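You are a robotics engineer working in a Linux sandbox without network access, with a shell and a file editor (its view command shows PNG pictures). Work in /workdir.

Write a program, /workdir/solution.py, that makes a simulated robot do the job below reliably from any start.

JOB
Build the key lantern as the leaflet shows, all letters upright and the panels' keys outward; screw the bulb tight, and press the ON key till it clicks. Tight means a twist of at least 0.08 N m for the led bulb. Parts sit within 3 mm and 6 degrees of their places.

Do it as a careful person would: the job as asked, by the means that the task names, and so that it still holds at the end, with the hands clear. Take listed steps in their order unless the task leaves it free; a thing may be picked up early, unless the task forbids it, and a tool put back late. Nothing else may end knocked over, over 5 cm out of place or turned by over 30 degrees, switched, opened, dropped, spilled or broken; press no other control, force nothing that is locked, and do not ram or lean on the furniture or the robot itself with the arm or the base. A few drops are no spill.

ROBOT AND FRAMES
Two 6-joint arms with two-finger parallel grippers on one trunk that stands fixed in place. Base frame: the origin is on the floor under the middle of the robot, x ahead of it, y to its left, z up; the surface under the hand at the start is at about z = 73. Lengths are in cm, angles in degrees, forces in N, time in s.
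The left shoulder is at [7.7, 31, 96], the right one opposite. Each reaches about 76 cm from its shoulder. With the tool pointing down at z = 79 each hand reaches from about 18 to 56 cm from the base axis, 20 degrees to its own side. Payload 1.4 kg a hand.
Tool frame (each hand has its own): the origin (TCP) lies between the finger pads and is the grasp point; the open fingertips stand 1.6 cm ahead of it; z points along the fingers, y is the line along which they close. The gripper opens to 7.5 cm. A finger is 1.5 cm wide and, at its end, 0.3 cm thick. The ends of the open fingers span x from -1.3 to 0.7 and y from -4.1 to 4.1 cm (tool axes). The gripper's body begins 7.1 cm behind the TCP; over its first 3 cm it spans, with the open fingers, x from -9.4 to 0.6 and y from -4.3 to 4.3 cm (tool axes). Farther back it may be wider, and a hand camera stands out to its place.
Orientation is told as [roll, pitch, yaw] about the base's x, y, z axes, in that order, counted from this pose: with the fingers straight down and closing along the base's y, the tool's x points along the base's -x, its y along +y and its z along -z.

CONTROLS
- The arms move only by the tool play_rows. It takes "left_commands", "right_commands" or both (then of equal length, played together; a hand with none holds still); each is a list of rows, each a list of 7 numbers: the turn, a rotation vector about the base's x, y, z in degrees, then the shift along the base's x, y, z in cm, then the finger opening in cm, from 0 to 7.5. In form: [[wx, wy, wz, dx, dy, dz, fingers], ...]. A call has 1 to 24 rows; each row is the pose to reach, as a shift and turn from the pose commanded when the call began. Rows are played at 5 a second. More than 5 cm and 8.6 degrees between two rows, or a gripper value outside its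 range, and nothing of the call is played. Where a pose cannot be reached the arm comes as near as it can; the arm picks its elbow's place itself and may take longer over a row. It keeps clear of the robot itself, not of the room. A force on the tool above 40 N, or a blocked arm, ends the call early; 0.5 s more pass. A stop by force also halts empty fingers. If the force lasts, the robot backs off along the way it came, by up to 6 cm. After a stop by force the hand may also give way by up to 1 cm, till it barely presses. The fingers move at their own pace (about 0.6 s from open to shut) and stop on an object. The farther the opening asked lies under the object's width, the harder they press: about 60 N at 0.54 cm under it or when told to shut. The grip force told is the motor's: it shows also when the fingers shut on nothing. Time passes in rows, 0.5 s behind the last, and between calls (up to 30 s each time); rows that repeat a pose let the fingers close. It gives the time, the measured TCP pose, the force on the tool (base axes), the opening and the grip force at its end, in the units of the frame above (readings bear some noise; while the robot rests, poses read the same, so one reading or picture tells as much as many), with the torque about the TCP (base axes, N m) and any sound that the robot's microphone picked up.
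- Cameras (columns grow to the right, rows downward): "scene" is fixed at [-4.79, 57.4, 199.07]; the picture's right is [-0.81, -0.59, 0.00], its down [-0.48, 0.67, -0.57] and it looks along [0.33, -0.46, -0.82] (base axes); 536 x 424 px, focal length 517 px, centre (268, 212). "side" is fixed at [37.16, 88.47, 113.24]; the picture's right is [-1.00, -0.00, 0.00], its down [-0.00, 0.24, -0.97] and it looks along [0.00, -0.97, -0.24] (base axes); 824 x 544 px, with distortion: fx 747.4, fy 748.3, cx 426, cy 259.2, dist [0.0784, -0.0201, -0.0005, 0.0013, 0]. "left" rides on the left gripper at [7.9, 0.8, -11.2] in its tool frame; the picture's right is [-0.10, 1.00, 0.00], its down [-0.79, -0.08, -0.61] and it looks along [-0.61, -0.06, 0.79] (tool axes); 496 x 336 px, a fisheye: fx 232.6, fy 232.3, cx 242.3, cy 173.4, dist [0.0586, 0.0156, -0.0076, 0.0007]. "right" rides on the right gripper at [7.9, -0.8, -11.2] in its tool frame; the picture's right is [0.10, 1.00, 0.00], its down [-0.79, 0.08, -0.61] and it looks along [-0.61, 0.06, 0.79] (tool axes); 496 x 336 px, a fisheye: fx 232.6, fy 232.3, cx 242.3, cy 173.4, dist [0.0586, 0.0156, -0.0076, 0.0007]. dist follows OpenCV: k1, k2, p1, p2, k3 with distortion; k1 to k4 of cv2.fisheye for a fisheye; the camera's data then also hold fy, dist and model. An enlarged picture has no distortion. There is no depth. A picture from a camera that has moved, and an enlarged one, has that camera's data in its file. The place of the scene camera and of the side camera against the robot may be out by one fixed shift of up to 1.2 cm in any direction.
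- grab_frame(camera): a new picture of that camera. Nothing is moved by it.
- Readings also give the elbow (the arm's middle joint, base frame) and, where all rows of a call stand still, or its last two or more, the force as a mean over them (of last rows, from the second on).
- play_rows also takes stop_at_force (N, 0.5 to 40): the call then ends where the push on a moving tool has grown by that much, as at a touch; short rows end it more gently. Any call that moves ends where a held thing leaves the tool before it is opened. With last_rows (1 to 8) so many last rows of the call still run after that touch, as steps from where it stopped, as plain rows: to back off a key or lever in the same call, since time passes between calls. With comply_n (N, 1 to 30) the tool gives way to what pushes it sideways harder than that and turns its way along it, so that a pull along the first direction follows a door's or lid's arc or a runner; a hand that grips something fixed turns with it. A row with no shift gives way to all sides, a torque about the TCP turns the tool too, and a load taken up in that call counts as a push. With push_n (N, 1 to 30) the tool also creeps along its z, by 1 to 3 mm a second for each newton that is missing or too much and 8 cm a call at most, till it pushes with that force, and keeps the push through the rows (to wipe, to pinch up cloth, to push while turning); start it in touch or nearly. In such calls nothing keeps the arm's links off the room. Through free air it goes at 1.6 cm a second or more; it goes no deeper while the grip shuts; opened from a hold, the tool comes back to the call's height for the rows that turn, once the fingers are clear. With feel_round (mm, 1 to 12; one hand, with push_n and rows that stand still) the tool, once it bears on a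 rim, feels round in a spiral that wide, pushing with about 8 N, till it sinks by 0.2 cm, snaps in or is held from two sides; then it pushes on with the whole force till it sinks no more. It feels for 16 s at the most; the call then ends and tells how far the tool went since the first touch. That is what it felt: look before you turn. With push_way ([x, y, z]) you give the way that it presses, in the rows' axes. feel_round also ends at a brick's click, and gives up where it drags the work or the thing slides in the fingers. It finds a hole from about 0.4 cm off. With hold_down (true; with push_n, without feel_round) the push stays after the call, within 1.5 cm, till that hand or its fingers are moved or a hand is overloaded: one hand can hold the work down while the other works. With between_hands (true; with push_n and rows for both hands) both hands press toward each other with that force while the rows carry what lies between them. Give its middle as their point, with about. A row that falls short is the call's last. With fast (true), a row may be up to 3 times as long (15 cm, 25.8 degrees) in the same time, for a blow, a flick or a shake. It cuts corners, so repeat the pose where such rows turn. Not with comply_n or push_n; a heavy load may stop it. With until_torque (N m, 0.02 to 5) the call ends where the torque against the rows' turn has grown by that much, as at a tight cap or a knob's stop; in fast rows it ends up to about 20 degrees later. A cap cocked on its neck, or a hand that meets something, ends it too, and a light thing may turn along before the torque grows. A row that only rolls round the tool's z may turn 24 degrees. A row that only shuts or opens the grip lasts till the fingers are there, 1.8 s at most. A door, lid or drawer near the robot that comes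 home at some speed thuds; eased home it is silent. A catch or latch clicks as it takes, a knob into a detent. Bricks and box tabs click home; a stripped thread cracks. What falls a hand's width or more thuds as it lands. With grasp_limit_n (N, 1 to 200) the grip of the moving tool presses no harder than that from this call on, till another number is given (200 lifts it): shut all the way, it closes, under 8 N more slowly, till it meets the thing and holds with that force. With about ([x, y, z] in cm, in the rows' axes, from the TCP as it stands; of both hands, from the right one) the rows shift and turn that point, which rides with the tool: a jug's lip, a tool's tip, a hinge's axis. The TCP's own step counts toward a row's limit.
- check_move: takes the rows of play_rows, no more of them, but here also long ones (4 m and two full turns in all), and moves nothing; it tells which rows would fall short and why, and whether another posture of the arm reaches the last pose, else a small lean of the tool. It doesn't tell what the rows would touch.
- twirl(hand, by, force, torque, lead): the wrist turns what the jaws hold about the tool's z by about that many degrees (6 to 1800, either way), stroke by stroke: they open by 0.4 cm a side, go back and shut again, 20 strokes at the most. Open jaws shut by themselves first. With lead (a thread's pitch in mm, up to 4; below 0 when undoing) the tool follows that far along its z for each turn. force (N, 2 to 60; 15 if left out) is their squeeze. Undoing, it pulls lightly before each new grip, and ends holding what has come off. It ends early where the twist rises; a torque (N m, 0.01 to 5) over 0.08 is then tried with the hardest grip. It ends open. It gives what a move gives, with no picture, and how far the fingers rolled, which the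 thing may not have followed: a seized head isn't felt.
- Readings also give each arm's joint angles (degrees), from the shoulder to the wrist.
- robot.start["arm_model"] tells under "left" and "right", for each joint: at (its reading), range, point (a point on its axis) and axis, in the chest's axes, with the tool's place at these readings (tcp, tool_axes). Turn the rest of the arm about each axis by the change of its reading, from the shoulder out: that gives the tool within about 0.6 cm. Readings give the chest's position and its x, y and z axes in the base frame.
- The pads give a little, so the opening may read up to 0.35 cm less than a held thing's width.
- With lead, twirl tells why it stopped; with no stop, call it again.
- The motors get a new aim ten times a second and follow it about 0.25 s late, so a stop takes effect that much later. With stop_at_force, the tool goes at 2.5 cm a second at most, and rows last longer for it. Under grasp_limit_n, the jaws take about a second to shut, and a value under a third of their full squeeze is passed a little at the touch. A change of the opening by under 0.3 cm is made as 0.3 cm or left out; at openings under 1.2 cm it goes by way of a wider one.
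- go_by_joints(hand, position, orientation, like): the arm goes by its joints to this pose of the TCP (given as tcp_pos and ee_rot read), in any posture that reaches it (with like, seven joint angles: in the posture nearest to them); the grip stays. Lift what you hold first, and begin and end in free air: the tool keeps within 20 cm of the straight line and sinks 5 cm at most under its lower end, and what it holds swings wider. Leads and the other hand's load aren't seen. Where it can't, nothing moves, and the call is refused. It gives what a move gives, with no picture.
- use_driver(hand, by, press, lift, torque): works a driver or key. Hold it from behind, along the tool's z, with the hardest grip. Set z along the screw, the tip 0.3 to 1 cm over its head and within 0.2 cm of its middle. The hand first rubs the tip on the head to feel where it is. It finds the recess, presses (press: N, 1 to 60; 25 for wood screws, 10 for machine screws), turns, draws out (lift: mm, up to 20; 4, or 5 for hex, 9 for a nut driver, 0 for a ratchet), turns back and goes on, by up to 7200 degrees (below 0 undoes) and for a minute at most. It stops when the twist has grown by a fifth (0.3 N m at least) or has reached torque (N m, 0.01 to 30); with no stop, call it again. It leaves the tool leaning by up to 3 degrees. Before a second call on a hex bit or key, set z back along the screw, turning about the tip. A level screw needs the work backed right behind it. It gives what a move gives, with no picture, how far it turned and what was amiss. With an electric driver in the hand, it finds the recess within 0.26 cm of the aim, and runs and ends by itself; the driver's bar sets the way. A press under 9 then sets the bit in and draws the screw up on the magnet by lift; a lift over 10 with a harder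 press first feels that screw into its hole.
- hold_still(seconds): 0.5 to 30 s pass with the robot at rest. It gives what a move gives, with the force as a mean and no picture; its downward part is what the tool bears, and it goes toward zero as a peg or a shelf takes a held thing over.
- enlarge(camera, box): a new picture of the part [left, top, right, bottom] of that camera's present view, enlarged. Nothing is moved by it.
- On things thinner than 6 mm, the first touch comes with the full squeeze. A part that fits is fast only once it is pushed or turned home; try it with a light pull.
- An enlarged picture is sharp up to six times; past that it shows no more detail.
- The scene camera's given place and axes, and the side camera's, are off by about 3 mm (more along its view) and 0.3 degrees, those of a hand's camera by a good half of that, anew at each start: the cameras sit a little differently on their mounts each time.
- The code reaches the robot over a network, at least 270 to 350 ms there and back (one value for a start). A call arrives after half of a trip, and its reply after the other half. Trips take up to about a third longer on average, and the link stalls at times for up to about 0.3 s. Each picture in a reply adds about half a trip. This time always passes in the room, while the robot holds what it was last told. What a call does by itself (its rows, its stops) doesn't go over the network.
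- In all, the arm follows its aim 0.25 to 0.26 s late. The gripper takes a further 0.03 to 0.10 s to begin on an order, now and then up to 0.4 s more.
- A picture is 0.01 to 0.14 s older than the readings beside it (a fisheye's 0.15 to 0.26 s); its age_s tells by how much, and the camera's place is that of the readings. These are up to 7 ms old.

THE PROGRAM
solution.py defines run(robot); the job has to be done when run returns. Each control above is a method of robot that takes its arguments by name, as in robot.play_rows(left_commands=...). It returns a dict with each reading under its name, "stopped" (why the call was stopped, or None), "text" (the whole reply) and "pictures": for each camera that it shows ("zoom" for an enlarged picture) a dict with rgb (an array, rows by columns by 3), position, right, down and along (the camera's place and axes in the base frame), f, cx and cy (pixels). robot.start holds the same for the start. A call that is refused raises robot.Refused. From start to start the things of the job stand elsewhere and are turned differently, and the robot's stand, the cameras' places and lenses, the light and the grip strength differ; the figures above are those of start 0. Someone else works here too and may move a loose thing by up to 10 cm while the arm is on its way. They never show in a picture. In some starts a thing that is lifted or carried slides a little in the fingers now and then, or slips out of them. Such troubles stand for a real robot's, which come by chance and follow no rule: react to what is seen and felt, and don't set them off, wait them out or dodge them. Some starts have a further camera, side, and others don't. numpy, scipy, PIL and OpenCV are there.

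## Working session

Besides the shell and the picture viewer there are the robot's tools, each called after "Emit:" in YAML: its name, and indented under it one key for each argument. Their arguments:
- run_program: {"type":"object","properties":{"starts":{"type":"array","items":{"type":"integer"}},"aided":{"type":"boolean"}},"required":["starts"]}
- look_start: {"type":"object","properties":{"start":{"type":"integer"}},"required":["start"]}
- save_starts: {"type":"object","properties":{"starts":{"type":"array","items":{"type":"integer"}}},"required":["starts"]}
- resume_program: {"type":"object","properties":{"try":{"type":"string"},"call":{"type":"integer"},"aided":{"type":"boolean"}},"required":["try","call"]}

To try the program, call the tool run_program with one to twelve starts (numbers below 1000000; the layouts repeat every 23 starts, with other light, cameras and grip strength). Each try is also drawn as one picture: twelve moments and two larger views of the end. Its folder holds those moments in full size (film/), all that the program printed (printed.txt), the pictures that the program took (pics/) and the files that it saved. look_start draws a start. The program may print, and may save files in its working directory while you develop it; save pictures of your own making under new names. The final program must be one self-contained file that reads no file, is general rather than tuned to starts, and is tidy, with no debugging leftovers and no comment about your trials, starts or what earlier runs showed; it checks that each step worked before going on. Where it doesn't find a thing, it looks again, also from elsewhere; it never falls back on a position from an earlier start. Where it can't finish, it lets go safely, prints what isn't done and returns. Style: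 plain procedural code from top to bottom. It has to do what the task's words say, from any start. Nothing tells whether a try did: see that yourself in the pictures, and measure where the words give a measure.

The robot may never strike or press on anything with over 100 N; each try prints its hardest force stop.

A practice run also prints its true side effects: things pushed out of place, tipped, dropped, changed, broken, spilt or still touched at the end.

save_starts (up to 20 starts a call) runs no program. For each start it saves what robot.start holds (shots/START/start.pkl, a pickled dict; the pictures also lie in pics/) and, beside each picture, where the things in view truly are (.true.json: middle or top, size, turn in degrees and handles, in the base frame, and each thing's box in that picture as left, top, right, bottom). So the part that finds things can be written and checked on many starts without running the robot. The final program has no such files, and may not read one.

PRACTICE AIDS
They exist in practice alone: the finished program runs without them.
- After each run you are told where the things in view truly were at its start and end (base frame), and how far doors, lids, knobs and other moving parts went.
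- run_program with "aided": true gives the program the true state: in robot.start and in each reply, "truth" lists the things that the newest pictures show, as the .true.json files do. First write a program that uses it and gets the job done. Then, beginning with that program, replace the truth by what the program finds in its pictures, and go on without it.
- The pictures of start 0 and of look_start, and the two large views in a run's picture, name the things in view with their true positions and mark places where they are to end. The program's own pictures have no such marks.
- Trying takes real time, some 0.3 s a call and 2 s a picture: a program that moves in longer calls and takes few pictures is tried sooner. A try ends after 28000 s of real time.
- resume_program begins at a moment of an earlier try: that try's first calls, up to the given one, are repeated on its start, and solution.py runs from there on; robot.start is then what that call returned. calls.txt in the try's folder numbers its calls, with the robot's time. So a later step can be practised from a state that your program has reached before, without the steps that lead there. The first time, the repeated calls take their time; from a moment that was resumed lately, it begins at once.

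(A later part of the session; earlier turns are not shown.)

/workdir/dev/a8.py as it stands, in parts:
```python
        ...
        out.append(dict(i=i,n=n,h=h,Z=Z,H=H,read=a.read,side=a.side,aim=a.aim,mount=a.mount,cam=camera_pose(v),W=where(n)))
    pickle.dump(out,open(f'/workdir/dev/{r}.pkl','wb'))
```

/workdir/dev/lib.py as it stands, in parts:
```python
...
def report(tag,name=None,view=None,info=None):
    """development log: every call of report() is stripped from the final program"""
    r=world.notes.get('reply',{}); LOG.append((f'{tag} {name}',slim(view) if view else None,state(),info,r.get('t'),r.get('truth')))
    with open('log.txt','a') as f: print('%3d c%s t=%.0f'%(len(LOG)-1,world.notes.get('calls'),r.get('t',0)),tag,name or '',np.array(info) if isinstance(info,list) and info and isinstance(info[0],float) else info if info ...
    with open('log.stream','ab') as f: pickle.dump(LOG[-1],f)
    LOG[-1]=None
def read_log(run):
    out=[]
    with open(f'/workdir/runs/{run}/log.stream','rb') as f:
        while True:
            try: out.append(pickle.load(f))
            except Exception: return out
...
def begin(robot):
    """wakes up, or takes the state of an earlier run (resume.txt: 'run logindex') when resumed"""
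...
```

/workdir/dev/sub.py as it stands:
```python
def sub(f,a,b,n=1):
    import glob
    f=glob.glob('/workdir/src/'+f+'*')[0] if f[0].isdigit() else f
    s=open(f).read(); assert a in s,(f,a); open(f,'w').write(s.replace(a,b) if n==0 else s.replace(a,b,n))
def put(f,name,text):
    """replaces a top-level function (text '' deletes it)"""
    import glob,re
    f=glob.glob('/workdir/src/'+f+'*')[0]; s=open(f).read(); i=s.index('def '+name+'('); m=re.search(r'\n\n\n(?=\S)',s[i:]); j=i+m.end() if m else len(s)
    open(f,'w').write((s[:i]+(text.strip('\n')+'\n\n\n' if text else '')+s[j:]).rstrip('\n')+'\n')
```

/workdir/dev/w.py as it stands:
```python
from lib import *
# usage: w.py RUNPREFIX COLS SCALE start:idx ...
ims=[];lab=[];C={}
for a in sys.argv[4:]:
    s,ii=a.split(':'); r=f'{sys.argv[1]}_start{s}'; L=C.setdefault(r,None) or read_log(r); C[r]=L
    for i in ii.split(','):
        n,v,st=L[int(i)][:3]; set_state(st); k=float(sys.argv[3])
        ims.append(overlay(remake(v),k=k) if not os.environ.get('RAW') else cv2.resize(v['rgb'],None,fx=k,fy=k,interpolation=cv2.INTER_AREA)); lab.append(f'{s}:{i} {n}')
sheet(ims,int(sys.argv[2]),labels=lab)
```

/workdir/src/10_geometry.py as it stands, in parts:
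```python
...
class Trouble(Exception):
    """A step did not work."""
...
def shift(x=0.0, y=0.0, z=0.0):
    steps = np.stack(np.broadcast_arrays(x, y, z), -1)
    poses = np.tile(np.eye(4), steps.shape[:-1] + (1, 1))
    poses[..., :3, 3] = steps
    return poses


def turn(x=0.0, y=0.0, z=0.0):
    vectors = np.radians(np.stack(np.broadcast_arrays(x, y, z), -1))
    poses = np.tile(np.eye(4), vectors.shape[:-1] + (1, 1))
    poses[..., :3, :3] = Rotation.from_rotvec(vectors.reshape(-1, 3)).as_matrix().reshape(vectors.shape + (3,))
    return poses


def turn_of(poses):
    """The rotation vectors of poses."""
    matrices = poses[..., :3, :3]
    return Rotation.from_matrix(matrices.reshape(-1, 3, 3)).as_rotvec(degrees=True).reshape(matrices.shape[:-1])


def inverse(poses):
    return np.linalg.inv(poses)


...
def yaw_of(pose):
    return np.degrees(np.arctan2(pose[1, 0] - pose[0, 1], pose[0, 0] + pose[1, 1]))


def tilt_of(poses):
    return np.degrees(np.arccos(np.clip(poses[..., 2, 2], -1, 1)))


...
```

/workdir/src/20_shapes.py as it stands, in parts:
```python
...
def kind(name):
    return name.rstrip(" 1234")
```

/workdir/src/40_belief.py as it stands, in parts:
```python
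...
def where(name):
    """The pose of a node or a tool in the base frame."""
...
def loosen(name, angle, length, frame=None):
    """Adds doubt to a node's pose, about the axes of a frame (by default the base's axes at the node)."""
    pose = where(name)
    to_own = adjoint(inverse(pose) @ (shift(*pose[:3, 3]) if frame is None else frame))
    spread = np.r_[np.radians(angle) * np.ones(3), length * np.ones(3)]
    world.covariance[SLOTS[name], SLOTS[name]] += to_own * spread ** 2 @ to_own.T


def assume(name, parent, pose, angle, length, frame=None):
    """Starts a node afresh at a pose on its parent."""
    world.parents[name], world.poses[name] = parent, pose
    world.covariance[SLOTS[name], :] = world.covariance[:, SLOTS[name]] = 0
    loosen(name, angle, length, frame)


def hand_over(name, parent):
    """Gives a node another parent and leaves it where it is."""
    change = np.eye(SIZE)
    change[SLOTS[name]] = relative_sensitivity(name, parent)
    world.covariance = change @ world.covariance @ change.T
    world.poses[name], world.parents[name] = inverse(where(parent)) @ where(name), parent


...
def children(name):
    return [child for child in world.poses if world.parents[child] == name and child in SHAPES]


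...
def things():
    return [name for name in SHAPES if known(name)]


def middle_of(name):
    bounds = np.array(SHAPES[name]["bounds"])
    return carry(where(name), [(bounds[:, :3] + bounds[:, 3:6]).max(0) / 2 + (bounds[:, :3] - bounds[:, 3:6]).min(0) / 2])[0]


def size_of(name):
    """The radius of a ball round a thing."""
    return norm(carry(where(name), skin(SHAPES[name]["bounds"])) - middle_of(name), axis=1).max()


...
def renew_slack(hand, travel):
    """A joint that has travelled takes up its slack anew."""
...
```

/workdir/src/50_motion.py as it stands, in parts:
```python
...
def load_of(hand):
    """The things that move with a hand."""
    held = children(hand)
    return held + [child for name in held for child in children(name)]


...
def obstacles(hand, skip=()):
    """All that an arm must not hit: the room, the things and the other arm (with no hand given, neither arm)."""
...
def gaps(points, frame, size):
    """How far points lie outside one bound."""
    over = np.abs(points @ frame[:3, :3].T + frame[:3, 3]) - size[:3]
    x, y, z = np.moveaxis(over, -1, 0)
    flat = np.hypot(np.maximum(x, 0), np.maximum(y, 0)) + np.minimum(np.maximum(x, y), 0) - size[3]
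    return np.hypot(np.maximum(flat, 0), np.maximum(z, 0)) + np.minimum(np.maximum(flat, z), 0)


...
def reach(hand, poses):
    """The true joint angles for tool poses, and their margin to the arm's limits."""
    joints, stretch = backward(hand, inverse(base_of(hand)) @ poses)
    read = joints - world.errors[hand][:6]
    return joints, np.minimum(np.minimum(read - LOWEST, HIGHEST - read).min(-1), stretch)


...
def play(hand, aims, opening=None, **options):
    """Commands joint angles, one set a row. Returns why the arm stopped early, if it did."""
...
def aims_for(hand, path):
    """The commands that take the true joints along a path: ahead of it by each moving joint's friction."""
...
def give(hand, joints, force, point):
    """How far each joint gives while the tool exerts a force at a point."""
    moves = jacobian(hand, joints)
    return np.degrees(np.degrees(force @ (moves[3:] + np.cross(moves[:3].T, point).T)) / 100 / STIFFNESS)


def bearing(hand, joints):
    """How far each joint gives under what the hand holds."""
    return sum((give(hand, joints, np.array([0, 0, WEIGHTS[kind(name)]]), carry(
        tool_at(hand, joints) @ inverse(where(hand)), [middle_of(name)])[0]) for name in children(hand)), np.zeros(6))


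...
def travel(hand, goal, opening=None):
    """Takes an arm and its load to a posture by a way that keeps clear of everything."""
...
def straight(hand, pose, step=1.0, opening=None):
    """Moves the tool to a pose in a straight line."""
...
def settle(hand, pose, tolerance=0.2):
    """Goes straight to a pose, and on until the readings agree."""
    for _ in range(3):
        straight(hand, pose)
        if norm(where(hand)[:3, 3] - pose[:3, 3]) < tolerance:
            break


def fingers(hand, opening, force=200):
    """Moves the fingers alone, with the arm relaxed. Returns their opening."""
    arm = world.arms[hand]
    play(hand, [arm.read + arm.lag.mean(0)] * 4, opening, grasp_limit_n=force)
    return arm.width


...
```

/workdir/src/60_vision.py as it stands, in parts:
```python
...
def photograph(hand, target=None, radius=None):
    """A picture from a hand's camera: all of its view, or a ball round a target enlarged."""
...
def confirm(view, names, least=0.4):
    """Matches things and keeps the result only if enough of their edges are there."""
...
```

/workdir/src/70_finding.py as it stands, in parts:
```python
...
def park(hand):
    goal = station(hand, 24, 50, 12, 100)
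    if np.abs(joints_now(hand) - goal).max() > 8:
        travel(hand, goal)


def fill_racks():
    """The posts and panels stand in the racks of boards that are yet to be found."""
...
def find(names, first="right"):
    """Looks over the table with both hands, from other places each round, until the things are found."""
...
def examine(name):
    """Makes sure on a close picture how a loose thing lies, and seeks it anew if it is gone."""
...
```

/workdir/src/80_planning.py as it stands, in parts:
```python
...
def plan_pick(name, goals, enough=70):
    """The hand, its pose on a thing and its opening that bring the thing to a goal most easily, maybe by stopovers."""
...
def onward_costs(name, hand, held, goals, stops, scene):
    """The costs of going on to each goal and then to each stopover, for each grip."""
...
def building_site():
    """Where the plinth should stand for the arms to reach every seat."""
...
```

```bash
cd /workdir; cat > src/90_skills.py <<'EOF'

# ---------------------------------------------------------------- taking and putting

# For each part: how high over its seat it first meets what takes it, and the force that pushes it home.
FITS = {"keycap": (0.45, 8), "bulb": (1.0, 2), "tube": (0.8, 6), "post": (2.0, 12), "panel": (11.2, 3),
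        "frame": (1.13, 8), "roof": (0.7, 4)}


def glance(hand, name, least=0.5):
    """Measures a thing and what is round it from where the hand is. Tells whether the thing is as believed."""
    view = photograph(hand, middle_of(name), size_of(name) + (4 if name in load_of(hand) else 2))
    found = confirm(view, [name], least)
    review(view, name)
    report("glance", name, view, found)
    return found


def gripping(hand, name):
    return abs(world.arms[hand].width + 0.1 - GRIPS[kind(name)].width) < min(0.45, 0.6 * GRIPS[kind(name)].width)


def check_hold(hand, name, angle=1.0, length=0.1):
    """Measures how a thing sits in the fingers, where it may have slid."""
    if not gripping(hand, name):
        raise Trouble(f"the {name} is not in the fingers")
    for slide in (1, 5):
        loosen(name, slide * angle * np.array([0.2, 1, 0.3]), slide * length * np.array([1, 0.1, 1]), where(hand))
        if glance(hand, name, 0.6 if slide == 1 else 0.45):
            return
    raise Trouble(f"the {name} has shifted in the fingers")


def take(name, plan):
    """Grips a thing as planned and lifts it."""
    hand, grips, lift = plan.hand, GRIPS[kind(name)], RISES[kind(name)][0]
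    park(OTHER[hand])
    travel(hand, reach(hand, shift(z=lift) @ where(name) @ plan.tool)[0], plan.opening)
    for height in (0.75 * lift, 0):
        if not glance(hand, name, 0.45):
            raise Trouble(f"the {name} is not where it was")
        settle(hand, shift(z=height) @ where(name) @ plan.tool)
    fingers(hand, 0, grips.force)
    off = inverse(where(name) @ plan.held) @ where(hand)
    report("closed", name, None, [world.arms[hand].width, *off[:3, 3], *turn_of(off)])
    if not gripping(hand, name):
        fingers(hand, plan.opening)
        straight(hand, shift(z=lift) @ where(hand))
        raise Trouble(f"the fingers missed the {name}")
    held = plan.held @ shift(off[0, 3], 0, off[2, 3]) @ turn(y=turn_of(off)[1])
    assume(name, hand, inverse(held), (0.7, 2, 1.5), (0.15, 0.05, 0.15), where(hand))
    straight(hand, shift(z=lift) @ where(hand))
    check_hold(hand, name)


def bear(hand, name, poses, forces):
    """Leads a held thing through poses while it exerts forces, which are given in the plinth's axes."""
    path, margin = reach(hand, poses @ inverse(world.poses[name]))
    if margin.min() < 0:
        raise Trouble(f"the {hand} arm cannot reach")
    pushes = [give(hand, path[-1], where("plinth")[:3, :3] @ force, poses[-1][:3, 3]) for force in np.asarray(forces, float)]
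    play(hand, aims_for(hand, path) + bearing(hand, path[-1]) + pushes)


def let_go(hand, name, parent, pose=None):
    """Opens the fingers and lifts the hand off a thing."""
    grips = GRIPS[kind(name)]
    fingers(hand, grips.width + 2 * grips.gaps[-1])
    hand_over(name, parent)
    if pose is None:
        loosen(name, 1.5, 0.15)
    else:
        assume(name, parent, pose, 4, 0.3)
    straight(hand, shift(z=RISES[kind(name)][0]) @ where(hand))


def put_down(hand, name, pose, settled):
    """Sets a held thing down on the table or a board."""
    travel(hand, reach(hand, shift(z=RISES[kind(name)][0]) @ pose @ inverse(world.poses[name]))[0])
    check_hold(hand, name)
    settle(hand, shift(z=0.7) @ pose @ inverse(world.poses[name]))
    straight(hand, shift(z=-0.15) @ pose @ inverse(world.poses[name]), 0.3)
    let_go(hand, name, None, settled)
    glance(hand, name)


def misfit(name, seat):
    """A thing's pose against its seat, in the plinth's axes."""
    return inverse(where("plinth") @ shift(*seat[:3, 3])) @ where(name) @ inverse(seat) @ shift(*seat[:3, 3])


def insert(hand, name, seat):
    """Lowers a held thing into its seat and pushes it home."""
    (entry, force), rise = FITS[kind(name)], RISES[kind(name)][1]

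    def above(height):
        return where("plinth") @ shift(z=height) @ seat

    def note(tag):
        m = misfit(name, seat)
        report(tag, name, None, [*m[:3, 3], *turn_of(m), *world.notes["reply"][hand + "_force"]])

    travel(hand, reach(hand, above(rise) @ inverse(world.poses[name]))[0])
    check_hold(hand, name)
    for attempt in range(6):
        settle(hand, above(entry + 0.6) @ inverse(world.poses[name]))
        note("hover")
        check_hold(hand, name, 0.3, 0.03)
        note("seen")
        settle(hand, above(entry + 0.4) @ inverse(world.poses[name]), 0.1)
        note("hover")
        heights = np.r_[np.linspace(entry + 0.3, entry - 0.45, 8), [entry - 0.45] * 3]
        bear(hand, name, above(heights), np.outer(np.r_[np.zeros(7), 0.5, 1, 1.5, 1.5], (0, 0, -1)))
        note("landed")
        renew_slack(hand, np.full(6, 6))
        check_hold(hand, name, 0.5, 0.05)
        note("seen")
        if misfit(name, seat)[2, 3] < entry - 0.25:
            break
    else:
        raise Trouble(f"the {name} does not enter its place")
    heights = np.r_[np.linspace(misfit(name, seat)[2, 3], 0, 3 + int(2 * entry)), np.zeros(8)]
    bear(hand, name, above(heights), np.outer(np.r_[np.ones(len(heights) - 8), np.linspace(1, force, 5), [force] * 3], (0, 0, -1)))
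    note("pushed")
    bear(hand, name, above(np.zeros(3)), np.outer((force / 2, 1, 0), (0, 0, -1)))
    let_go(hand, name, "plinth")
    glance(hand, name)
    note("left")


def move(name, seats):
    """Moves a thing once: into a seat, or else to a stopover on the way."""
    plan = plan_pick(name, where("plinth") @ seats)
    report("plan", name, None, (plan.hand, round(plan.cost), round(tilt_of(where(name) @ plan.tool @ DOWN)), bool(plan.stops)))
    take(name, plan)
    hand, scene, stops = plan.hand, obstacles(None, [name]), plan.stops
    costs = onward_costs(name, hand, inverse(world.poses[name])[None], where("plinth") @ seats, stops, scene)[:, 0]
    best = costs.argmin()
    report("onward", name, None, (best, costs.min().round()))
    if best < len(seats):
        insert(hand, name, seats[best])
        return True
    put_down(hand, name, stops[0][best - len(seats)], stops[1][best - len(seats)])
    return False


def move_plinth(site):
    plan = plan_pick("plinth", site[None], np.inf)
    take("plinth", plan)
    put_down(plan.hand, "plinth", site, site)
    assume("plinth", None, shift(*where("plinth")[:2, 3], TABLE + 3.2) @ turn(z=yaw_of(where("plinth"))), (0.1, 0.1, 1), (0.3, 0.3, 0.05))
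    glance(plan.hand, "plinth")
EOF
python - <<'EOF'
import sys; sys.path.insert(0,'/workdir/dev')
from sub import *
put('70','review','''
def review(view, skip=None):
    """Fits every standing or lying thing that a picture shows."""
    for name in things():
        if world.parents[name] is None and name not in ("leaflet", skip):
            confirm(view, [name] + [child for child in children(name) if child != skip], 0.6)
''')
EOF
cat > solution.py <<'EOF'
import sys,os; sys.path.insert(0,'/workdir/dev')
import lib
from lib import *
import traceback
def run(robot):
    resumed=begin(robot); t=time.process_time()
    try:
        if not resumed:
            fill_racks()
            find([*STANDING,'frame','roof','keycap','tube','bulb'])
            world.notes['red']=dict(zip(PANELS,(False,True,True,False)))
            examine('plinth')
            site=building_site()
            report('start')
            if norm(site-where('plinth'))>.01: move_plinth(site)
            report('plinth done')
        for n in ('keycap',):
            for i in range(3):
                examine(n)
                if move(n,SEATS[n]): break
            report('done',n)
    except Exception: traceback.print_exc(file=sys.stdout)
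    print('cpu',time.process_time()-t)
EOF
```

```text
(no output)
```

Emit:
run_program:
  starts: [0,3,5]
  aided: true

```text
start 0: the program ran to its end; ended at 146 s after 82 calls; force stops 0; side effects: none; picture: runs/022_start0/film.png
truly, at the start (base frame, cm): lantern plinth middle [46.4, -10.2, 75.7], turned -80.0 degrees; frosted tube middle [57.2, 3.9, 77.9], turned 136.0 degrees; corner post middle [61.0, -36.8, 81.1], turned 82.0 degrees; corner post middle [60.2, -42.3, 81.1], turned -8.0 degrees; corner post middle [59.4, -47.9, 81.1], turned 82.0 degrees; corner post middle [58.6, -53.4, 81.1], turned 172.0 degrees; cream key panel middle [40.1, 20.3, 79.4], turned -92.0 degrees; red key panel middle [45.5, 20.1, 79.4], turned -92.0 degrees; cream key panel middle [56.3, 19.7, 79.4], turned -92.0 degrees; red key panel middle [50.9, 19.9, 79.4], turned -92.0 degrees; top frame middle [44.1, -36.0, 74.5], turned 111.0 degrees; lantern roof middle [43.6, -55.0, 75.5], turned -84.0 degrees; led bulb middle [40.6, 3.5, 75.2], turned -79.0 degrees; red keycap middle [60.5, -33.1, 74.6], turned 11.0 degrees; post board middle [51.2, -43.9, 74.5], turned -98.0 degrees; panel board middle [48.7, 15.0, 74.9], turned -92.0 degrees
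truly, at the end (base frame, cm): lantern plinth middle [41.7, -7.2, 75.7], turned 79.0 degrees; frosted tube middle [57.2, 3.9, 77.9], turned 136.0 degrees; corner post middle [61.0, -36.8, 81.1], turned 82.0 degrees; corner post middle [60.2, -42.3, 81.1], turned -8.0 degrees; corner post middle [59.4, -47.9, 81.1], turned 82.0 degrees; corner post middle [58.6, -53.4, 81.1], turned 172.0 degrees; cream key panel middle [40.1, 20.3, 79.4], turned -92.0 degrees; red key panel middle [45.5, 20.1, 79.4], turned -92.0 degrees; cream key panel middle [56.3, 19.7, 79.4], turned -92.0 degrees; red key panel middle [50.9, 19.9, 79.4], turned -92.0 degrees; top frame middle [44.1, -36.0, 74.5], turned 110.0 degrees; lantern roof middle [43.6, -55.0, 75.5], turned -84.0 degrees; led bulb middle [40.6, 3.5, 75.2], turned -79.0 degrees; red keycap middle [48.4, -8.6, 77.5], turned 80.0 degrees; panel board middle [48.7, 15.0, 74.9], turned -92.0 degrees; lantern leaflet middle [77.5, -18.3, 86.3], turned -89.0 degrees
cpu 18.450468094

start 3: the program ran to its end; ended at 131 s after 79 calls; force stops 0; side effects: none; picture: runs/022_start3/film.png
truly, at the start (base frame, cm): lantern plinth middle [48.5, -8.3, 75.7], turned 17.0 degrees; frosted tube middle [46.5, 11.3, 77.9], turned -24.0 degrees; corner post middle [56.1, -35.9, 81.1], turned 84.0 degrees; corner post middle [55.5, -41.5, 81.1], turned -6.0 degrees; corner post middle [54.9, -47.0, 81.1], turned 84.0 degrees; corner post middle [54.3, -52.6, 81.1], turned 174.0 degrees; cream key panel middle [37.6, 21.9, 79.4], turned -91.0 degrees; red key panel middle [43.0, 21.9, 79.4], turned -91.0 degrees; cream key panel middle [53.8, 21.7, 79.4], turned -91.0 degrees; red key panel middle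 [48.4, 21.8, 79.4], turned -91.0 degrees; top frame middle [42.0, -32.3, 74.5], turned 45.0 degrees; lantern roof middle [35.1, -53.0, 75.5], turned 9.0 degrees; led bulb middle [56.1, 36.9, 74.4], turned -99.0 degrees; red keycap middle [57.5, -32.5, 74.6], turned -23.0 degrees; post board middle [46.5, -43.3, 74.5], turned -96.0 degrees; panel board middle [46.3, 16.8, 74.9], turned -91.0 degrees
truly, at the end (base frame, cm): lantern plinth middle [38.9, -6.6, 75.7], turned 12.0 degrees; frosted tube middle [46.5, 11.3, 77.9], turned -24.0 degrees; corner post middle [56.0, -35.8, 81.1], turned 85.0 degrees; corner post middle [55.4, -41.4, 81.1], turned -6.0 degrees; corner post middle [54.8, -47.0, 81.1], turned 84.0 degrees; corner post middle [54.3, -52.5, 81.1], turned 174.0 degrees; cream key panel middle [37.6, 21.9, 79.4], turned -91.0 degrees; red key panel middle [43.0, 21.9, 79.4], turned -91.0 degrees; cream key panel middle [53.8, 21.7, 79.4], turned -91.0 degrees; red key panel middle [48.4, 21.8, 79.4], turned -91.0 degrees; top frame middle [41.9, -32.3, 74.5], turned 45.0 degrees; lantern roof middle [35.0, -53.0, 75.5], turned 9.0 degrees; led bulb middle [56.1, 36.9, 74.4], turned -99.0 degrees; red keycap middle [40.3, -13.3, 77.5], turned 11.0 degrees; post board middle [46.5, -43.3, 74.5], turned -96.0 degrees; panel board middle [46.3, 16.8, 74.9], turned -91.0 degrees
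cpu 21.686791155999998

start 5: the program ran to its end; ended at 142 s after 78 calls; force stops 0; side effects: none; picture: runs/022_start5/film.png
truly, at the start (base frame, cm): lantern plinth middle [52.7, -10.7, 75.7], turned -149.0 degrees; frosted tube middle [64.3, 7.4, 77.2], turned 39.0 degrees; corner post middle [58.1, -34.0, 81.1], turned 86.0 degrees; corner post middle [57.6, -39.6, 81.1], turned -4.0 degrees; corner post middle [57.2, -45.2, 81.1], turned 86.0 degrees; corner post middle [56.8, -50.8, 81.1], turned 176.0 degrees; cream key panel middle [40.3, 24.4, 79.4], turned -96.0 degrees; red key panel middle [45.7, 23.8, 79.4], turned -96.0 degrees; cream key panel middle [56.4, 22.6, 79.4], turned -96.0 degrees; red key panel middle [51.1, 23.2, 79.4], turned -96.0 degrees; top frame middle [48.3, -34.9, 74.5], turned -100.0 degrees; lantern roof middle [38.3, -52.0, 75.5], turned -32.0 degrees; led bulb middle [35.6, 5.2, 74.4], turned -68.0 degrees; red keycap middle [50.1, -52.0, 74.6], turned 7.0 degrees; post board middle [48.7, -41.7, 74.5], turned -94.0 degrees; panel board middle [48.5, 18.4, 74.9], turned -96.0 degrees
truly, at the end (base frame, cm): lantern plinth middle [40.5, -5.2, 75.7], turned -87.0 degrees; frosted tube middle [64.3, 7.4, 77.2], turned 39.0 degrees; corner post middle [58.1, -34.0, 81.1], turned 86.0 degrees; corner post middle [57.6, -39.6, 81.1], turned -4.0 degrees; corner post middle [57.2, -45.2, 81.1], turned 86.0 degrees; corner post middle [56.8, -50.8, 81.1], turned 176.0 degrees; cream key panel middle [40.3, 24.4, 79.4], turned -96.0 degrees; red key panel middle [45.7, 23.8, 79.4], turned -96.0 degrees; cream key panel middle [56.4, 22.6, 79.4], turned -96.0 degrees; red key panel middle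 [51.1, 23.2, 79.4], turned -96.0 degrees; top frame middle [48.3, -34.9, 74.5], turned -100.0 degrees; lantern roof middle [38.3, -52.0, 75.5], turned -32.0 degrees; led bulb middle [35.6, 5.2, 74.4], turned -68.0 degrees; red keycap middle [50.1, -52.0, 74.6], turned 7.0 degrees; post board middle [48.7, -41.7, 74.5], turned -94.0 degrees
Traceback (most recent call last):
  File "solution.py", line 20, in run
    if move(n,SEATS[n]): break
       ~~~~^^^^^^^^^^^^
  File "/workdir/src/90_skills.py", line 132, in move
    plan = plan_pick(name, where("plinth") @ seats)
  File "/workdir/src/80_planning.py", line 138, in plan_pick
    raise Trouble(f"no way to bring the {name} to its place")
lib.Trouble: no way to bring the keycap to its place
cpu 21.947279155
```

```bash
cd /workdir; for s in 0 3; do grep -v -e wide runs/022_start$s/log.txt | cut -c1-150; done; grep -v -e wide runs/022_start5/log.txt | tail -14
```

```text
  1 c6 t=8 identify plinth [ 0.82 42.88 42.26]
  2 c7 t=8 identify post board [  0.69 122.64 122.64]
  5 c11 t=16 identify leaflet [ 0.91 42.75 42.75]
  7 c14 t=20 identify panel board [  0.76 205.05 205.05]
  8 c15 t=20 identify keycap [0.72 4.91 1.52]
  9 c16 t=20 identify tube [ 0.96 27.51 27.51]
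 10 c17 t=20 identify bulb [0.82 6.78 6.78]
 16 c30 t=54 identify frame [ 0.78 40.6  40.6 ]
 17 c31 t=54 identify roof [ 0.59 13.9  13.9 ]
 18 c33 t=60 identify plinth [ 0.76 51.44 43.72]
 19 c33 t=60 site  [ 39.92  -7.24  79.22 247.57 776.98]
 20 c33 t=60 start  
 21 c35 t=68 glance plinth True
 22 c37 t=70 glance plinth True
 23 c41 t=77 closed plinth [ 2.38 -0.15 -0.23  0.4   0.14 -0.03 -0.57]
 24 c43 t=78 glance plinth True
 25 c46 t=87 glance plinth True
 26 c51 t=95 glance plinth True
 27 c52 t=95 glance plinth True
 28 c52 t=95 plinth done  
 29 c54 t=99 identify keycap [0.84 8.75 4.93]
 30 c54 t=99 plan keycap ('right', 91, 50, False)
 31 c57 t=110 glance keycap True
 32 c61 t=115 glance keycap True
 33 c64 t=120 closed keycap [  1.7   -0.1    0.02  -0.15  -9.81  -2.01 -23.92]
 34 c66 t=122 glance keycap False
 35 c67 t=122 glance keycap True
 36 c67 t=122 onward keycap (np.int64(0), np.float64(13.0))
 37 c69 t=126 glance keycap True
 38 c71 t=130 hover keycap [ 0.06  0.12  1.07  0.09 -0.09 -0.   -2.2  -0.6  -0.1 ]
 39 c72 t=130 glance keycap True
 40 c72 t=130 seen keycap [ 0.09  0.15  1.02  0.13 -0.12  0.32 -2.2  -0.6  -0.1 ]
 41 c75 t=134 hover keycap [ 0.03  0.1   0.88  0.08 -0.03  0.04 -0.7  -0.2   0.3 ]
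 42 c76 t=137 landed keycap [ 0.14 -0.01  0.04 -0.2  -0.28  0.03  0.    0.3   4.6 ]
 43 c77 t=137 glance keycap True
 44 c77 t=137 seen keycap [ 0.01 -0.18  0.09 -0.47 -0.26  0.08  0.    0.3   4.6 ]
 45 c78 t=141 pushed keycap [ 0.14 -0.01 -0.06  0.17 -0.54 -0.06 -1.1  -0.6   7.7 ]
 46 c82 t=146 glance keycap True
 47 c82 t=146 left keycap [-0.01 -0.09  0.12  0.73  0.38  0.94 -0.4  -0.4  -1.8 ]
 48 c82 t=146 done keycap 
  1 c6 t=8 identify plinth [ 0.87 34.18 12.94]
  2 c7 t=8 identify post board [ 0.65 98.29 98.29]
  3 c7 t=8 identify leaflet [  0. -inf -inf]
  5 c10 t=13 identify panel board [  0.74 198.68 198.68]
  6 c10 t=13 identify leaflet [ 0.99 21.89 21.89]
  7 c11 t=13 identify frame [ 0.77 37.45 37.45]
  8 c12 t=13 identify roof [ 0.73 27.54 27.54]
  9 c13 t=13 identify tube [ 0.72 10.39 10.39]
 10 c14 t=13 identify bulb [ 0.25 -2.21 -2.21]
 12 c16 t=22 identify leaflet [ 0.97 40.94 40.94]
 13 c17 t=22 identify keycap [0.79 7.26 3.12]
 15 c20 t=28 identify bulb [ 0.27 -3.42 -3.42]
 16 c21 t=28 identify bulb [ 0.31 -1.66 -1.66]
 18 c25 t=40 identify bulb [ 0.26 -3.44 -3.44]
 19 c26 t=40 identify bulb [ 0.44 -0.05 -0.05]
 21 c29 t=45 identify bulb [0.86 5.3  5.3 ]
 22 c32 t=53 identify plinth [ 0.81 61.78 37.22]
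 23 c32 t=53 site  [ 38.54  -4.94  12.71 204.19 562.11]
 24 c32 t=53 start  
 25 c35 t=64 glance plinth True
 26 c39 t=68 glance plinth True
 27 c41 t=72 closed plinth [ 2.52  0.02 -0.01  0.03  0.14  0.24  0.01]
 28 c43 t=73 glance plinth True
 29 c45 t=76 glance plinth True
 30 c52 t=86 glance plinth True
 31 c53 t=86 glance plinth True
 32 c53 t=86 plinth done  
 33 c55 t=90 identify keycap [0.84 8.35 3.29]
 34 c55 t=90 plan keycap ('right', 88, 11, False)
 35 c57 t=98 glance keycap True
 36 c61 t=102 glance keycap True
 37 c63 t=106 closed keycap [ 1.67 -0.01 -0.15 -0.17 10.5  -2.39 23.89]
 38 c65 t=108 glance keycap False
 39 c66 t=108 glance keycap True
 40 c66 t=108 onward keycap (np.int64(0), np.float64(6.0))
 41 c68 t=114 glance keycap True
 42 c70 t=117 hover keycap [-0.04  0.01  1.06 -0.07  0.09  0.27  0.8   0.1  -0.1 ]
 43 c71 t=117 glance keycap True
 44 c71 t=117 seen keycap [ 0.   -0.22  1.03 -0.16  0.4   0.26  0.8   0.1  -0.1 ]
 45 c72 t=119 hover keycap [-0.04 -0.03  0.87 -0.04  0.11  0.21  1.6   0.3  -0.2 ]
 46 c73 t=122 landed keycap [-0.02  0.14 -0.06  0.46 -0.14 -0.05 -0.9   0.    3.6 ]
 47 c74 t=122 glance keycap True
 48 c74 t=122 seen keycap [ 0.01  0.1  -0.01  0.65  0.08  0.08 -0.9   0.    3.6 ]
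 49 c75 t=126 pushed keycap [-0.07  0.26  0.    0.65  0.15  0.06 -0.3   0.4   4.1 ]
 50 c79 t=130 glance keycap True
 51 c79 t=130 left keycap [-0.01  0.07  0.03 -0.86 -0.43 -1.51 -0.1   0.4  -1.6 ]
 52 c79 t=130 done keycap 
 30 c50 t=87 identify tube [ 0.27 -5.07 -5.07]
 32 c53 t=92 identify tube [0.74 8.13 8.13]
 33 c56 t=103 identify plinth [ 0.86 70.28 49.96]
 34 c56 t=103 site  [ 42.12  -5.11 -87.64 264.52 875.29]
 35 c56 t=103 start  
 36 c58 t=109 glance plinth True
 37 c62 t=114 glance plinth True
 38 c64 t=118 closed plinth [ 2.42 -0.19  0.09 -0.02 -0.23 -0.32  0.38]
 39 c66 t=120 glance plinth True
 40 c68 t=124 glance plinth True
 41 c75 t=134 glance plinth True
 42 c76 t=134 glance plinth True
 43 c76 t=134 plinth done  
 44 c78 t=141 identify keycap [0.75 6.72 2.79]
```

```bash
cd /workdir; sed -n 76,82p runs/022_start0/texts.txt | cut -c1-700; grep -i -n -e click -e sound -e thud -e heard runs/022_start*/texts.txt | cut -c1-100,500-900 | head; cd dev; python w.py 022 4 0.7 0:31,32,35,39,43,46 3:43,50
```

```text
76 play_rows {} [11] t: 137.2 | left_tcp_pos: [21.01, 48.8, 100.11] | left_ee_rot: [0.3, -14.1, 49.6] | left_force: [0.8, 1.4, -0.1] | left_torque: [-0.02, 0.0, 0.0] | left_gripper_width: 7.5 | left_grip_force: 0.0 | right_tcp_pos: [46.73, -7.33, 79.25] | right_ee_rot: [5.2, -42.6, -17.2] | right_force: [0.0, 0.3, 4.6] | right_torque: [0.0, -0.01, 0.01] | right_gripper_width: 1.7 | right_grip_force: 27.0 | right joints allow a turn about the tool's z of: [70.0, -160.0]
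77 enlarge {'camera': 'right', 'box': [164.80038196557553, 75.2488622259631, 321.99886092940494, 232.4473411897925]} [] 2.90 times; it has an f, cx and cy of its own
78 play_rows {} [11] t: 140.9 | left_tcp_pos: [21.01, 48.8, 100.11] | left_ee_rot: [0.3, -14.1, 49.6] | left_force: [-0.4, -0.1, -0.6] | left_mean force: [0.49, 0.41, 0.34] | left_torque: [0.0, 0.06, 0.03] | left_gripper_width: 7.5 | left_grip_force: 0.0 | right_tcp_pos: [46.56, -7.2, 79.05] | right_ee_rot: [5.4, -41.9, -17.4] | right_force: [-1.1, -0.6, 7.7] | right_mean force: [-0.67, -1.1, 8.02] | right_torque: [-0.04, -0.1, 0.02] | right_gripper_width: 1.7 | right_grip_force: 27.0 | right joints allow a turn about the tool's z of: [70.0, -170.0]
79 play_rows {} [3] t: 142.4 | left_tcp_pos: [21.01, 48.8, 100.11] | left_ee_rot: [0.3, -14.1, 49.6] | left_force: [0.2, 0.3, 0.6] | left_torque: [0.01, 0.03, 0.03] | left_gripper_width: 7.5 | left_grip_force: 0.1 | right_tcp_pos: [46.76, -7.37, 79.36] | right_ee_rot: [4.6, -42.6, -16.6] | right_force: [-0.6, -0.1, 1.1] | right_torque: [-0.04, 0.03, 0.01] | right_gripper_width: 1.7 | right_grip_force: 26.6 | right joints allow a turn about the tool's z of: [70.0, -160.0]
80 play_rows {'grasp_limit_n': 200} [4] t: 144.1 | left_tcp_pos: [21.01, 48.8, 100.11] | left_ee_rot: [0.3, -14.1, 49.6] | left_force: [0.2, 0.0, 0.2] | left_mean force: [0.03, 0.43, 0.13] | left_torque: [0.03, 0.03, -0.01] | left_gripper_width: 7.5 | left_grip_force: 0.0 | right_tcp_pos: [46.77, -7.35, 79.4] | right_ee_rot: [4.6, -42.7, -16.5] | right_force: [-0.1, 0.7, -0.2] | right_mean force: [0.56, 0.11, -0.83] | right_torque: [-0.02, 0.02, 0.03] | right_gripper_width: 2.6 | right_grip_force: 0.1 | right joints allow a turn about the tool's z of: [70.0, -160.0]
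81 play_rows {} [4] t: 145.7 | left_tcp_pos: [21.01, 48.8, 100.11] | left_ee_rot: [0.3, -14.1, 49.6] | left_force: [-0.6, 1.2, 0.7] | left_torque: [-0.01, 0.07, 0.0] | left_gripper_width: 7.5 | left_grip_force: 0.0 | right_tcp_pos: [46.79, -7.31, 82.03] | right_ee_rot: [4.6, -42.7, -16.4] | right_force: [-0.4, -0.4, -1.8] | right_torque: [0.03, -0.03, 0.0] | right_gripper_width: 2.6 | right_grip_force: 0.0 | right joints allow a turn about the tool's z of: [70.0, -160.0]
82 enlarge {'camera': 'right', 'box': [197.96050255527587, 71.98851811452423, 293.9283865521164, 167.95640211136478]} [] 4.80 times; it has an f, cx and cy of its own
```

View /workdir/m.png

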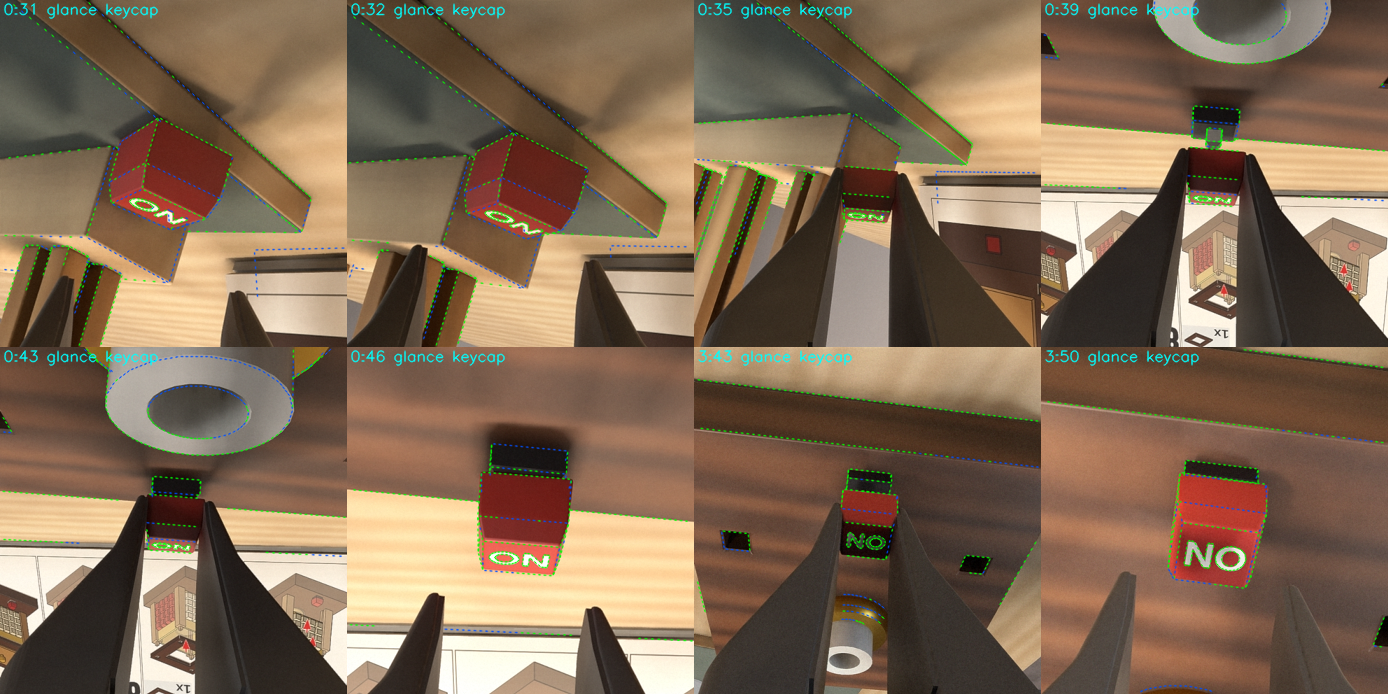

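```bash
cd /workdir; ls *.png runs/00*/ | head -60; python - <<'EOF'
import sys; sys.path.insert(0,'dev')
from lib import *
L=read_log('022_start0')
for i in (29,43,46): print([t for t in L[i][5] if 'keycap' in t['name'] or 'plinth' in t['name']])
EOF
```

```text
m.png
m1.png

runs/003_start8/:
pics

runs/004_start0/:
calls.txt
film
film.png
leaf1_zoom.png
leaf_zoom.png
panels_zoom.png
pics
plinth_zoom.png
posts_zoom.png
printed.txt
solution.py

runs/005_start0/:
calls.txt
d0.pkl
d0.png
film
film.png
l0.pkl
l0.png
l1.pkl
l1.png
pics
printed.txt
s0.pkl
s0.png
solution.py

runs/006_start0/:
c0.pkl
c0.png
c1.pkl
c1.png
c2.pkl
c2.png
c3.pkl
c3.png
c4.pkl
c4.png
c5.pkl
c5.png
c6.pkl
c6.png
calls.txt
film
film.png
pics
printed.txt
r0.png
r1.png
r2.png
r3.png
r4.png
[{'name': 'lantern plinth', 'centre': [41.7, -7.2, 75.7], 'size': [14.0, 17.2, 5.4], 'yaw': 79.0, 'tilt': 0, 'foot_top_z': [73.0, 78.4]}, {'name': 'red keycap', 'centre': [60.5, -33.1, 74.6], 'size': [1.8, 1.8, 1.4], 'yaw': 11.0, 'tilt': 0, 'foot_top_z': [73.9, 75.2]}]
[{'name': 'lantern plinth', 'centre': [41.7, -7.2, 75.7], 'size': [14.0, 17.2, 5.4], 'yaw': 79.0, 'tilt': 0, 'foot_top_z': [73.0, 78.4]}, {'name': 'red keycap', 'centre': [48.4, -8.5, 77.5], 'size': [1.8, 1.8, 1.4], 'yaw': 80.0, 'tilt': 1, 'foot_top_z': [76.8, 78.2]}]
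[{'name': 'lantern plinth', 'centre': [41.7, -7.2, 75.7], 'size': [14.0, 17.2, 5.4], 'yaw': 79.0, 'tilt': 0, 'foot_top_z': [73.0, 78.4]}, {'name': 'red keycap', 'centre': [48.4, -8.6, 77.5], 'size': [1.8, 1.8, 1.4], 'yaw': 80.0, 'tilt': 0, 'foot_top_z': [76.8, 78.2]}]
```

View /workdir/runs/004_start0/leaf_zoom.png

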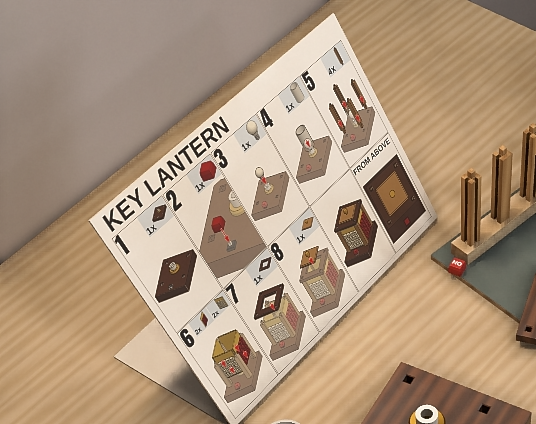

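```bash
cd /workdir; echo "022_start0 44" > resume.txt; cat > solution.py <<'EOF'
import sys,os; sys.path.insert(0,'/workdir/dev')
import lib
from lib import *
import traceback
def run(robot):
    resumed=begin(robot); t=time.process_time()
    try:
        name,hand,seat='keycap','right',SEATS['keycap'][0]
        for F in (4,8,12,16,22,30,10,0):
            bear(hand,name,where('plinth')@shift(z=np.full(5,.1))@seat,np.outer([F]*5,(0,0,-1)))
            r=world.notes['reply']
            renew_slack(hand, np.full(6, 6)); check_hold(hand,name,.5,.05); m=misfit(name,seat)
            print(F,m[:3,3],turn_of(m),r['right_mean force'],r['text'].split('allow a turn')[1][40:][:150].replace('\n',' '),[k for k in r if 'sound' in k or 'heard' in k])
        bear(hand,name,where('plinth')@shift(z=np.linspace(.1,.8,6))@seat,np.zeros((6,3)))
        renew_slack(hand, np.full(6, 6)); check_hold(hand,name,.5,.05); m=misfit(name,seat)
        print(m[:3,3],turn_of(m),world.notes['reply']['right_force'])
    except Exception: traceback.print_exc(file=sys.stdout)
EOF
```

```text
(no output)
```

Emit:
resume_program:
  try: "runs/022_start0"
  call: 77

```text
start 0: the program ran to its end; ended at 152 s after 11 calls; force stops 0; side effects: lantern key is still touched; picture: runs/023_start0/film.png
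truly, at the start (base frame, cm): lantern plinth middle [46.4, -10.2, 75.7], turned -80.0 degrees; frosted tube middle [57.2, 3.9, 77.9], turned 136.0 degrees; corner post middle [61.0, -36.8, 81.1], turned 82.0 degrees; corner post middle [60.2, -42.3, 81.1], turned -8.0 degrees; corner post middle [59.4, -47.9, 81.1], turned 82.0 degrees; corner post middle [58.6, -53.4, 81.1], turned 172.0 degrees; cream key panel middle [40.1, 20.3, 79.4], turned -92.0 degrees; red key panel middle [45.5, 20.1, 79.4], turned -92.0 degrees; cream key panel middle [56.3, 19.7, 79.4], turned -92.0 degrees; red key panel middle [50.9, 19.9, 79.4], turned -92.0 degrees; top frame middle [44.1, -36.0, 74.5], turned 111.0 degrees; lantern roof middle [43.6, -55.0, 75.5], turned -84.0 degrees; led bulb middle [40.6, 3.5, 75.2], turned -79.0 degrees; red keycap middle [60.5, -33.1, 74.6], turned 11.0 degrees; post board middle [51.2, -43.9, 74.5], turned -98.0 degrees; panel board middle [48.7, 15.0, 74.9], turned -92.0 degrees
truly, at the end (base frame, cm): lantern plinth middle [41.6, -7.2, 75.7], turned 79.0 degrees; frosted tube middle [57.2, 3.9, 77.9], turned 136.0 degrees; corner post middle [61.0, -36.8, 81.1], turned 82.0 degrees; corner post middle [60.2, -42.3, 81.1], turned -8.0 degrees; corner post middle [59.4, -47.9, 81.1], turned 82.0 degrees; corner post middle [58.6, -53.4, 81.1], turned 172.0 degrees; cream key panel middle [40.1, 20.3, 79.4], turned -92.0 degrees; red key panel middle [45.5, 20.1, 79.4], turned -92.0 degrees; cream key panel middle [56.3, 19.7, 79.4], turned -92.0 degrees; red key panel middle [50.9, 19.9, 79.4], turned -92.0 degrees; top frame middle [44.1, -36.0, 74.5], turned 110.0 degrees; lantern roof middle [43.6, -55.0, 75.5], turned -84.0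 degrees; led bulb middle [40.6, 3.5, 75.2], turned -79.0 degrees; red keycap middle [48.4, -8.6, 77.4], turned 78.0 degrees; panel board middle [48.7, 15.0, 74.9], turned -92.0 degrees; lantern leaflet middle [77.5, -18.3, 86.3], turned -89.0 degrees
4 [ 0.   -0.14  0.1 ] [-0.43 -0.43 -0.07] [0.0, -0.8, 3.09] hest position: [-0.02, -0.01, 96.0] chest axes: [[1.0, 0.0, 0.0], [0.0, 1.0, 0.0], [0.0, 0.0, 1.0]] []
8 [-0.02 -0.15  0.09] [-0.45 -0.31  0.14] [2.11, -1.33, 2.81] hest position: [-0.02, -0.01, 96.0] chest axes: [[1.0, 0.0, 0.0], [0.0, 1.0, 0.0], [0.0, 0.0, 1.0]] []
12 [-0.02 -0.13  0.08] [-0.33 -0.46 -0.22] [3.86, -1.82, 5.7] hest position: [-0.02, -0.01, 96.0] chest axes: [[1.0, 0.0, 0.0], [0.0, 1.0, 0.0], [0.0, 0.0, 1.0]] []
16 [-0.03 -0.14  0.05] [-0.07 -0.23 -0.14] [3.52, -1.02, 9.13] hest position: [-0.02, -0.01, 96.0] chest axes: [[1.0, 0.0, 0.0], [0.0, 1.0, 0.0], [0.0, 0.0, 1.0]] []
Traceback (most recent call last):
  File "solution.py", line 13, in run
    print(F,m[:3,3],turn_of(m),r['right_mean force'],r['text'].split('allow a turn')[1][40:][:150].replace('\n',' '),[k for k in r if 'sound' in k or 'heard' in k])
                               ~^^^^^^^^^^^^^^^^^^^^
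KeyError: 'right_mean force'
```

```bash
cd /workdir; cut -c1-40,240-900 runs/023_start0/texts.txt | grep -v enlarge; cat runs/023_start0/calls.txt | tail -12
```

```text
78 play_rows {} [5] t: 139.6 | left_tcp_rip_force: 0.1 | right_tcp_pos: [46.64, -7.21, 79.26] | right_ee_rot: [5.6, -42.3, -17.7] | right_force: [-0.7, -0.1, 3.1] | right_mean force: [0.0, -0.8, 3.09] | right_torque: [-0.05, -0.06, 0.02] | right_gripper_width: 1.7 | right_grip_force: 27.0 | right joints allow a turn about the tool's z of: [70.0, -170.0]
80 play_rows {} [5] t: 142.2 | left_tcp_p_force: 0.0 | right_tcp_pos: [46.43, -7.06, 79.11] | right_ee_rot: [5.1, -41.7, -17.0] | right_force: [2.3, -1.0, 3.3] | right_mean force: [2.11, -1.33, 2.81] | right_torque: [-0.05, -0.11, 0.03] | right_gripper_width: 1.7 | right_grip_force: 27.1 | right joints allow a turn about the tool's z of: [70.0, -170.0]
82 play_rows {} [5] t: 144.7 | left_tcp_ip_force: 0.2 | right_tcp_pos: [46.24, -7.04, 78.96] | right_ee_rot: [5.0, -41.0, -17.3] | right_force: [4.6, -0.6, 5.9] | right_mean force: [3.86, -1.82, 5.7] | right_torque: [-0.01, -0.16, 0.01] | right_gripper_width: 1.7 | right_grip_force: 27.2 | right joints allow a turn about the tool's z of: [70.0, -170.0]
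84 play_rows {} [5] t: 147.3 | left_tcp_grip_force: 0.1 | right_tcp_pos: [46.2, -6.98, 78.82] | right_ee_rot: [4.4, -40.5, -16.8] | right_force: [3.1, -0.3, 9.8] | right_mean force: [3.52, -1.02, 9.13] | right_torque: [-0.06, -0.2, 0.02] | right_gripper_width: 1.7 | right_grip_force: 26.8 | right joints allow a turn about the tool's z of: [70.0, -170.0]
86 play_rows {} [5] t: 150.3 | left_tcp_force: 0.1 | right_tcp_pos: [46.61, -7.1, 79.15] | right_ee_rot: [4.8, -41.5, -17.6] | right_force: [-0.8, -0.5, 4.1] | right_mean force: [5.34, 0.11, 14.69] | right_torque: [0.02, -0.03, 0.01] | right_gripper_width: 1.7 | right_grip_force: 27.5 | right joints allow a turn about the tool's z of: [70.0, -170.0] | heard: snap | stops so far: 1 | stopped in row 5 (right hand): the arm was blocked; the commanded pose is now the measured one
87 go_by_joints {'hand': 'right', 'posit_ee_rot: [0.4, -14.1, 49.6] | left_force: [-0.1, 0.6, 0.3] | left_torque: [0.04, 0.04, -0.04] | left_gripper_width: 7.5 | left_grip_force: 0.1 | right_tcp_pos: [46.69, -7.17, 79.21] | right_ee_rot: [4.8, -41.7, -17.7] | right_force: [-1.2, 0.3, 1.8] | right_torque: [0.03, 0.03, 0.01] | right_gripper_width: 1.7 | right_grip_force: 26.9 | stops so far: 1
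77 137.6 s enlarge
78 139.6 s play_rows
79 140.0 s enlarge
80 142.2 s play_rows
81 142.6 s enlarge
82 144.7 s play_rows
83 145.1 s enlarge
84 147.3 s play_rows
85 147.6 s enlarge
86 150.3 s play_rows
87 151.4 s go_by_joints
88 151.7 s enlarge
```

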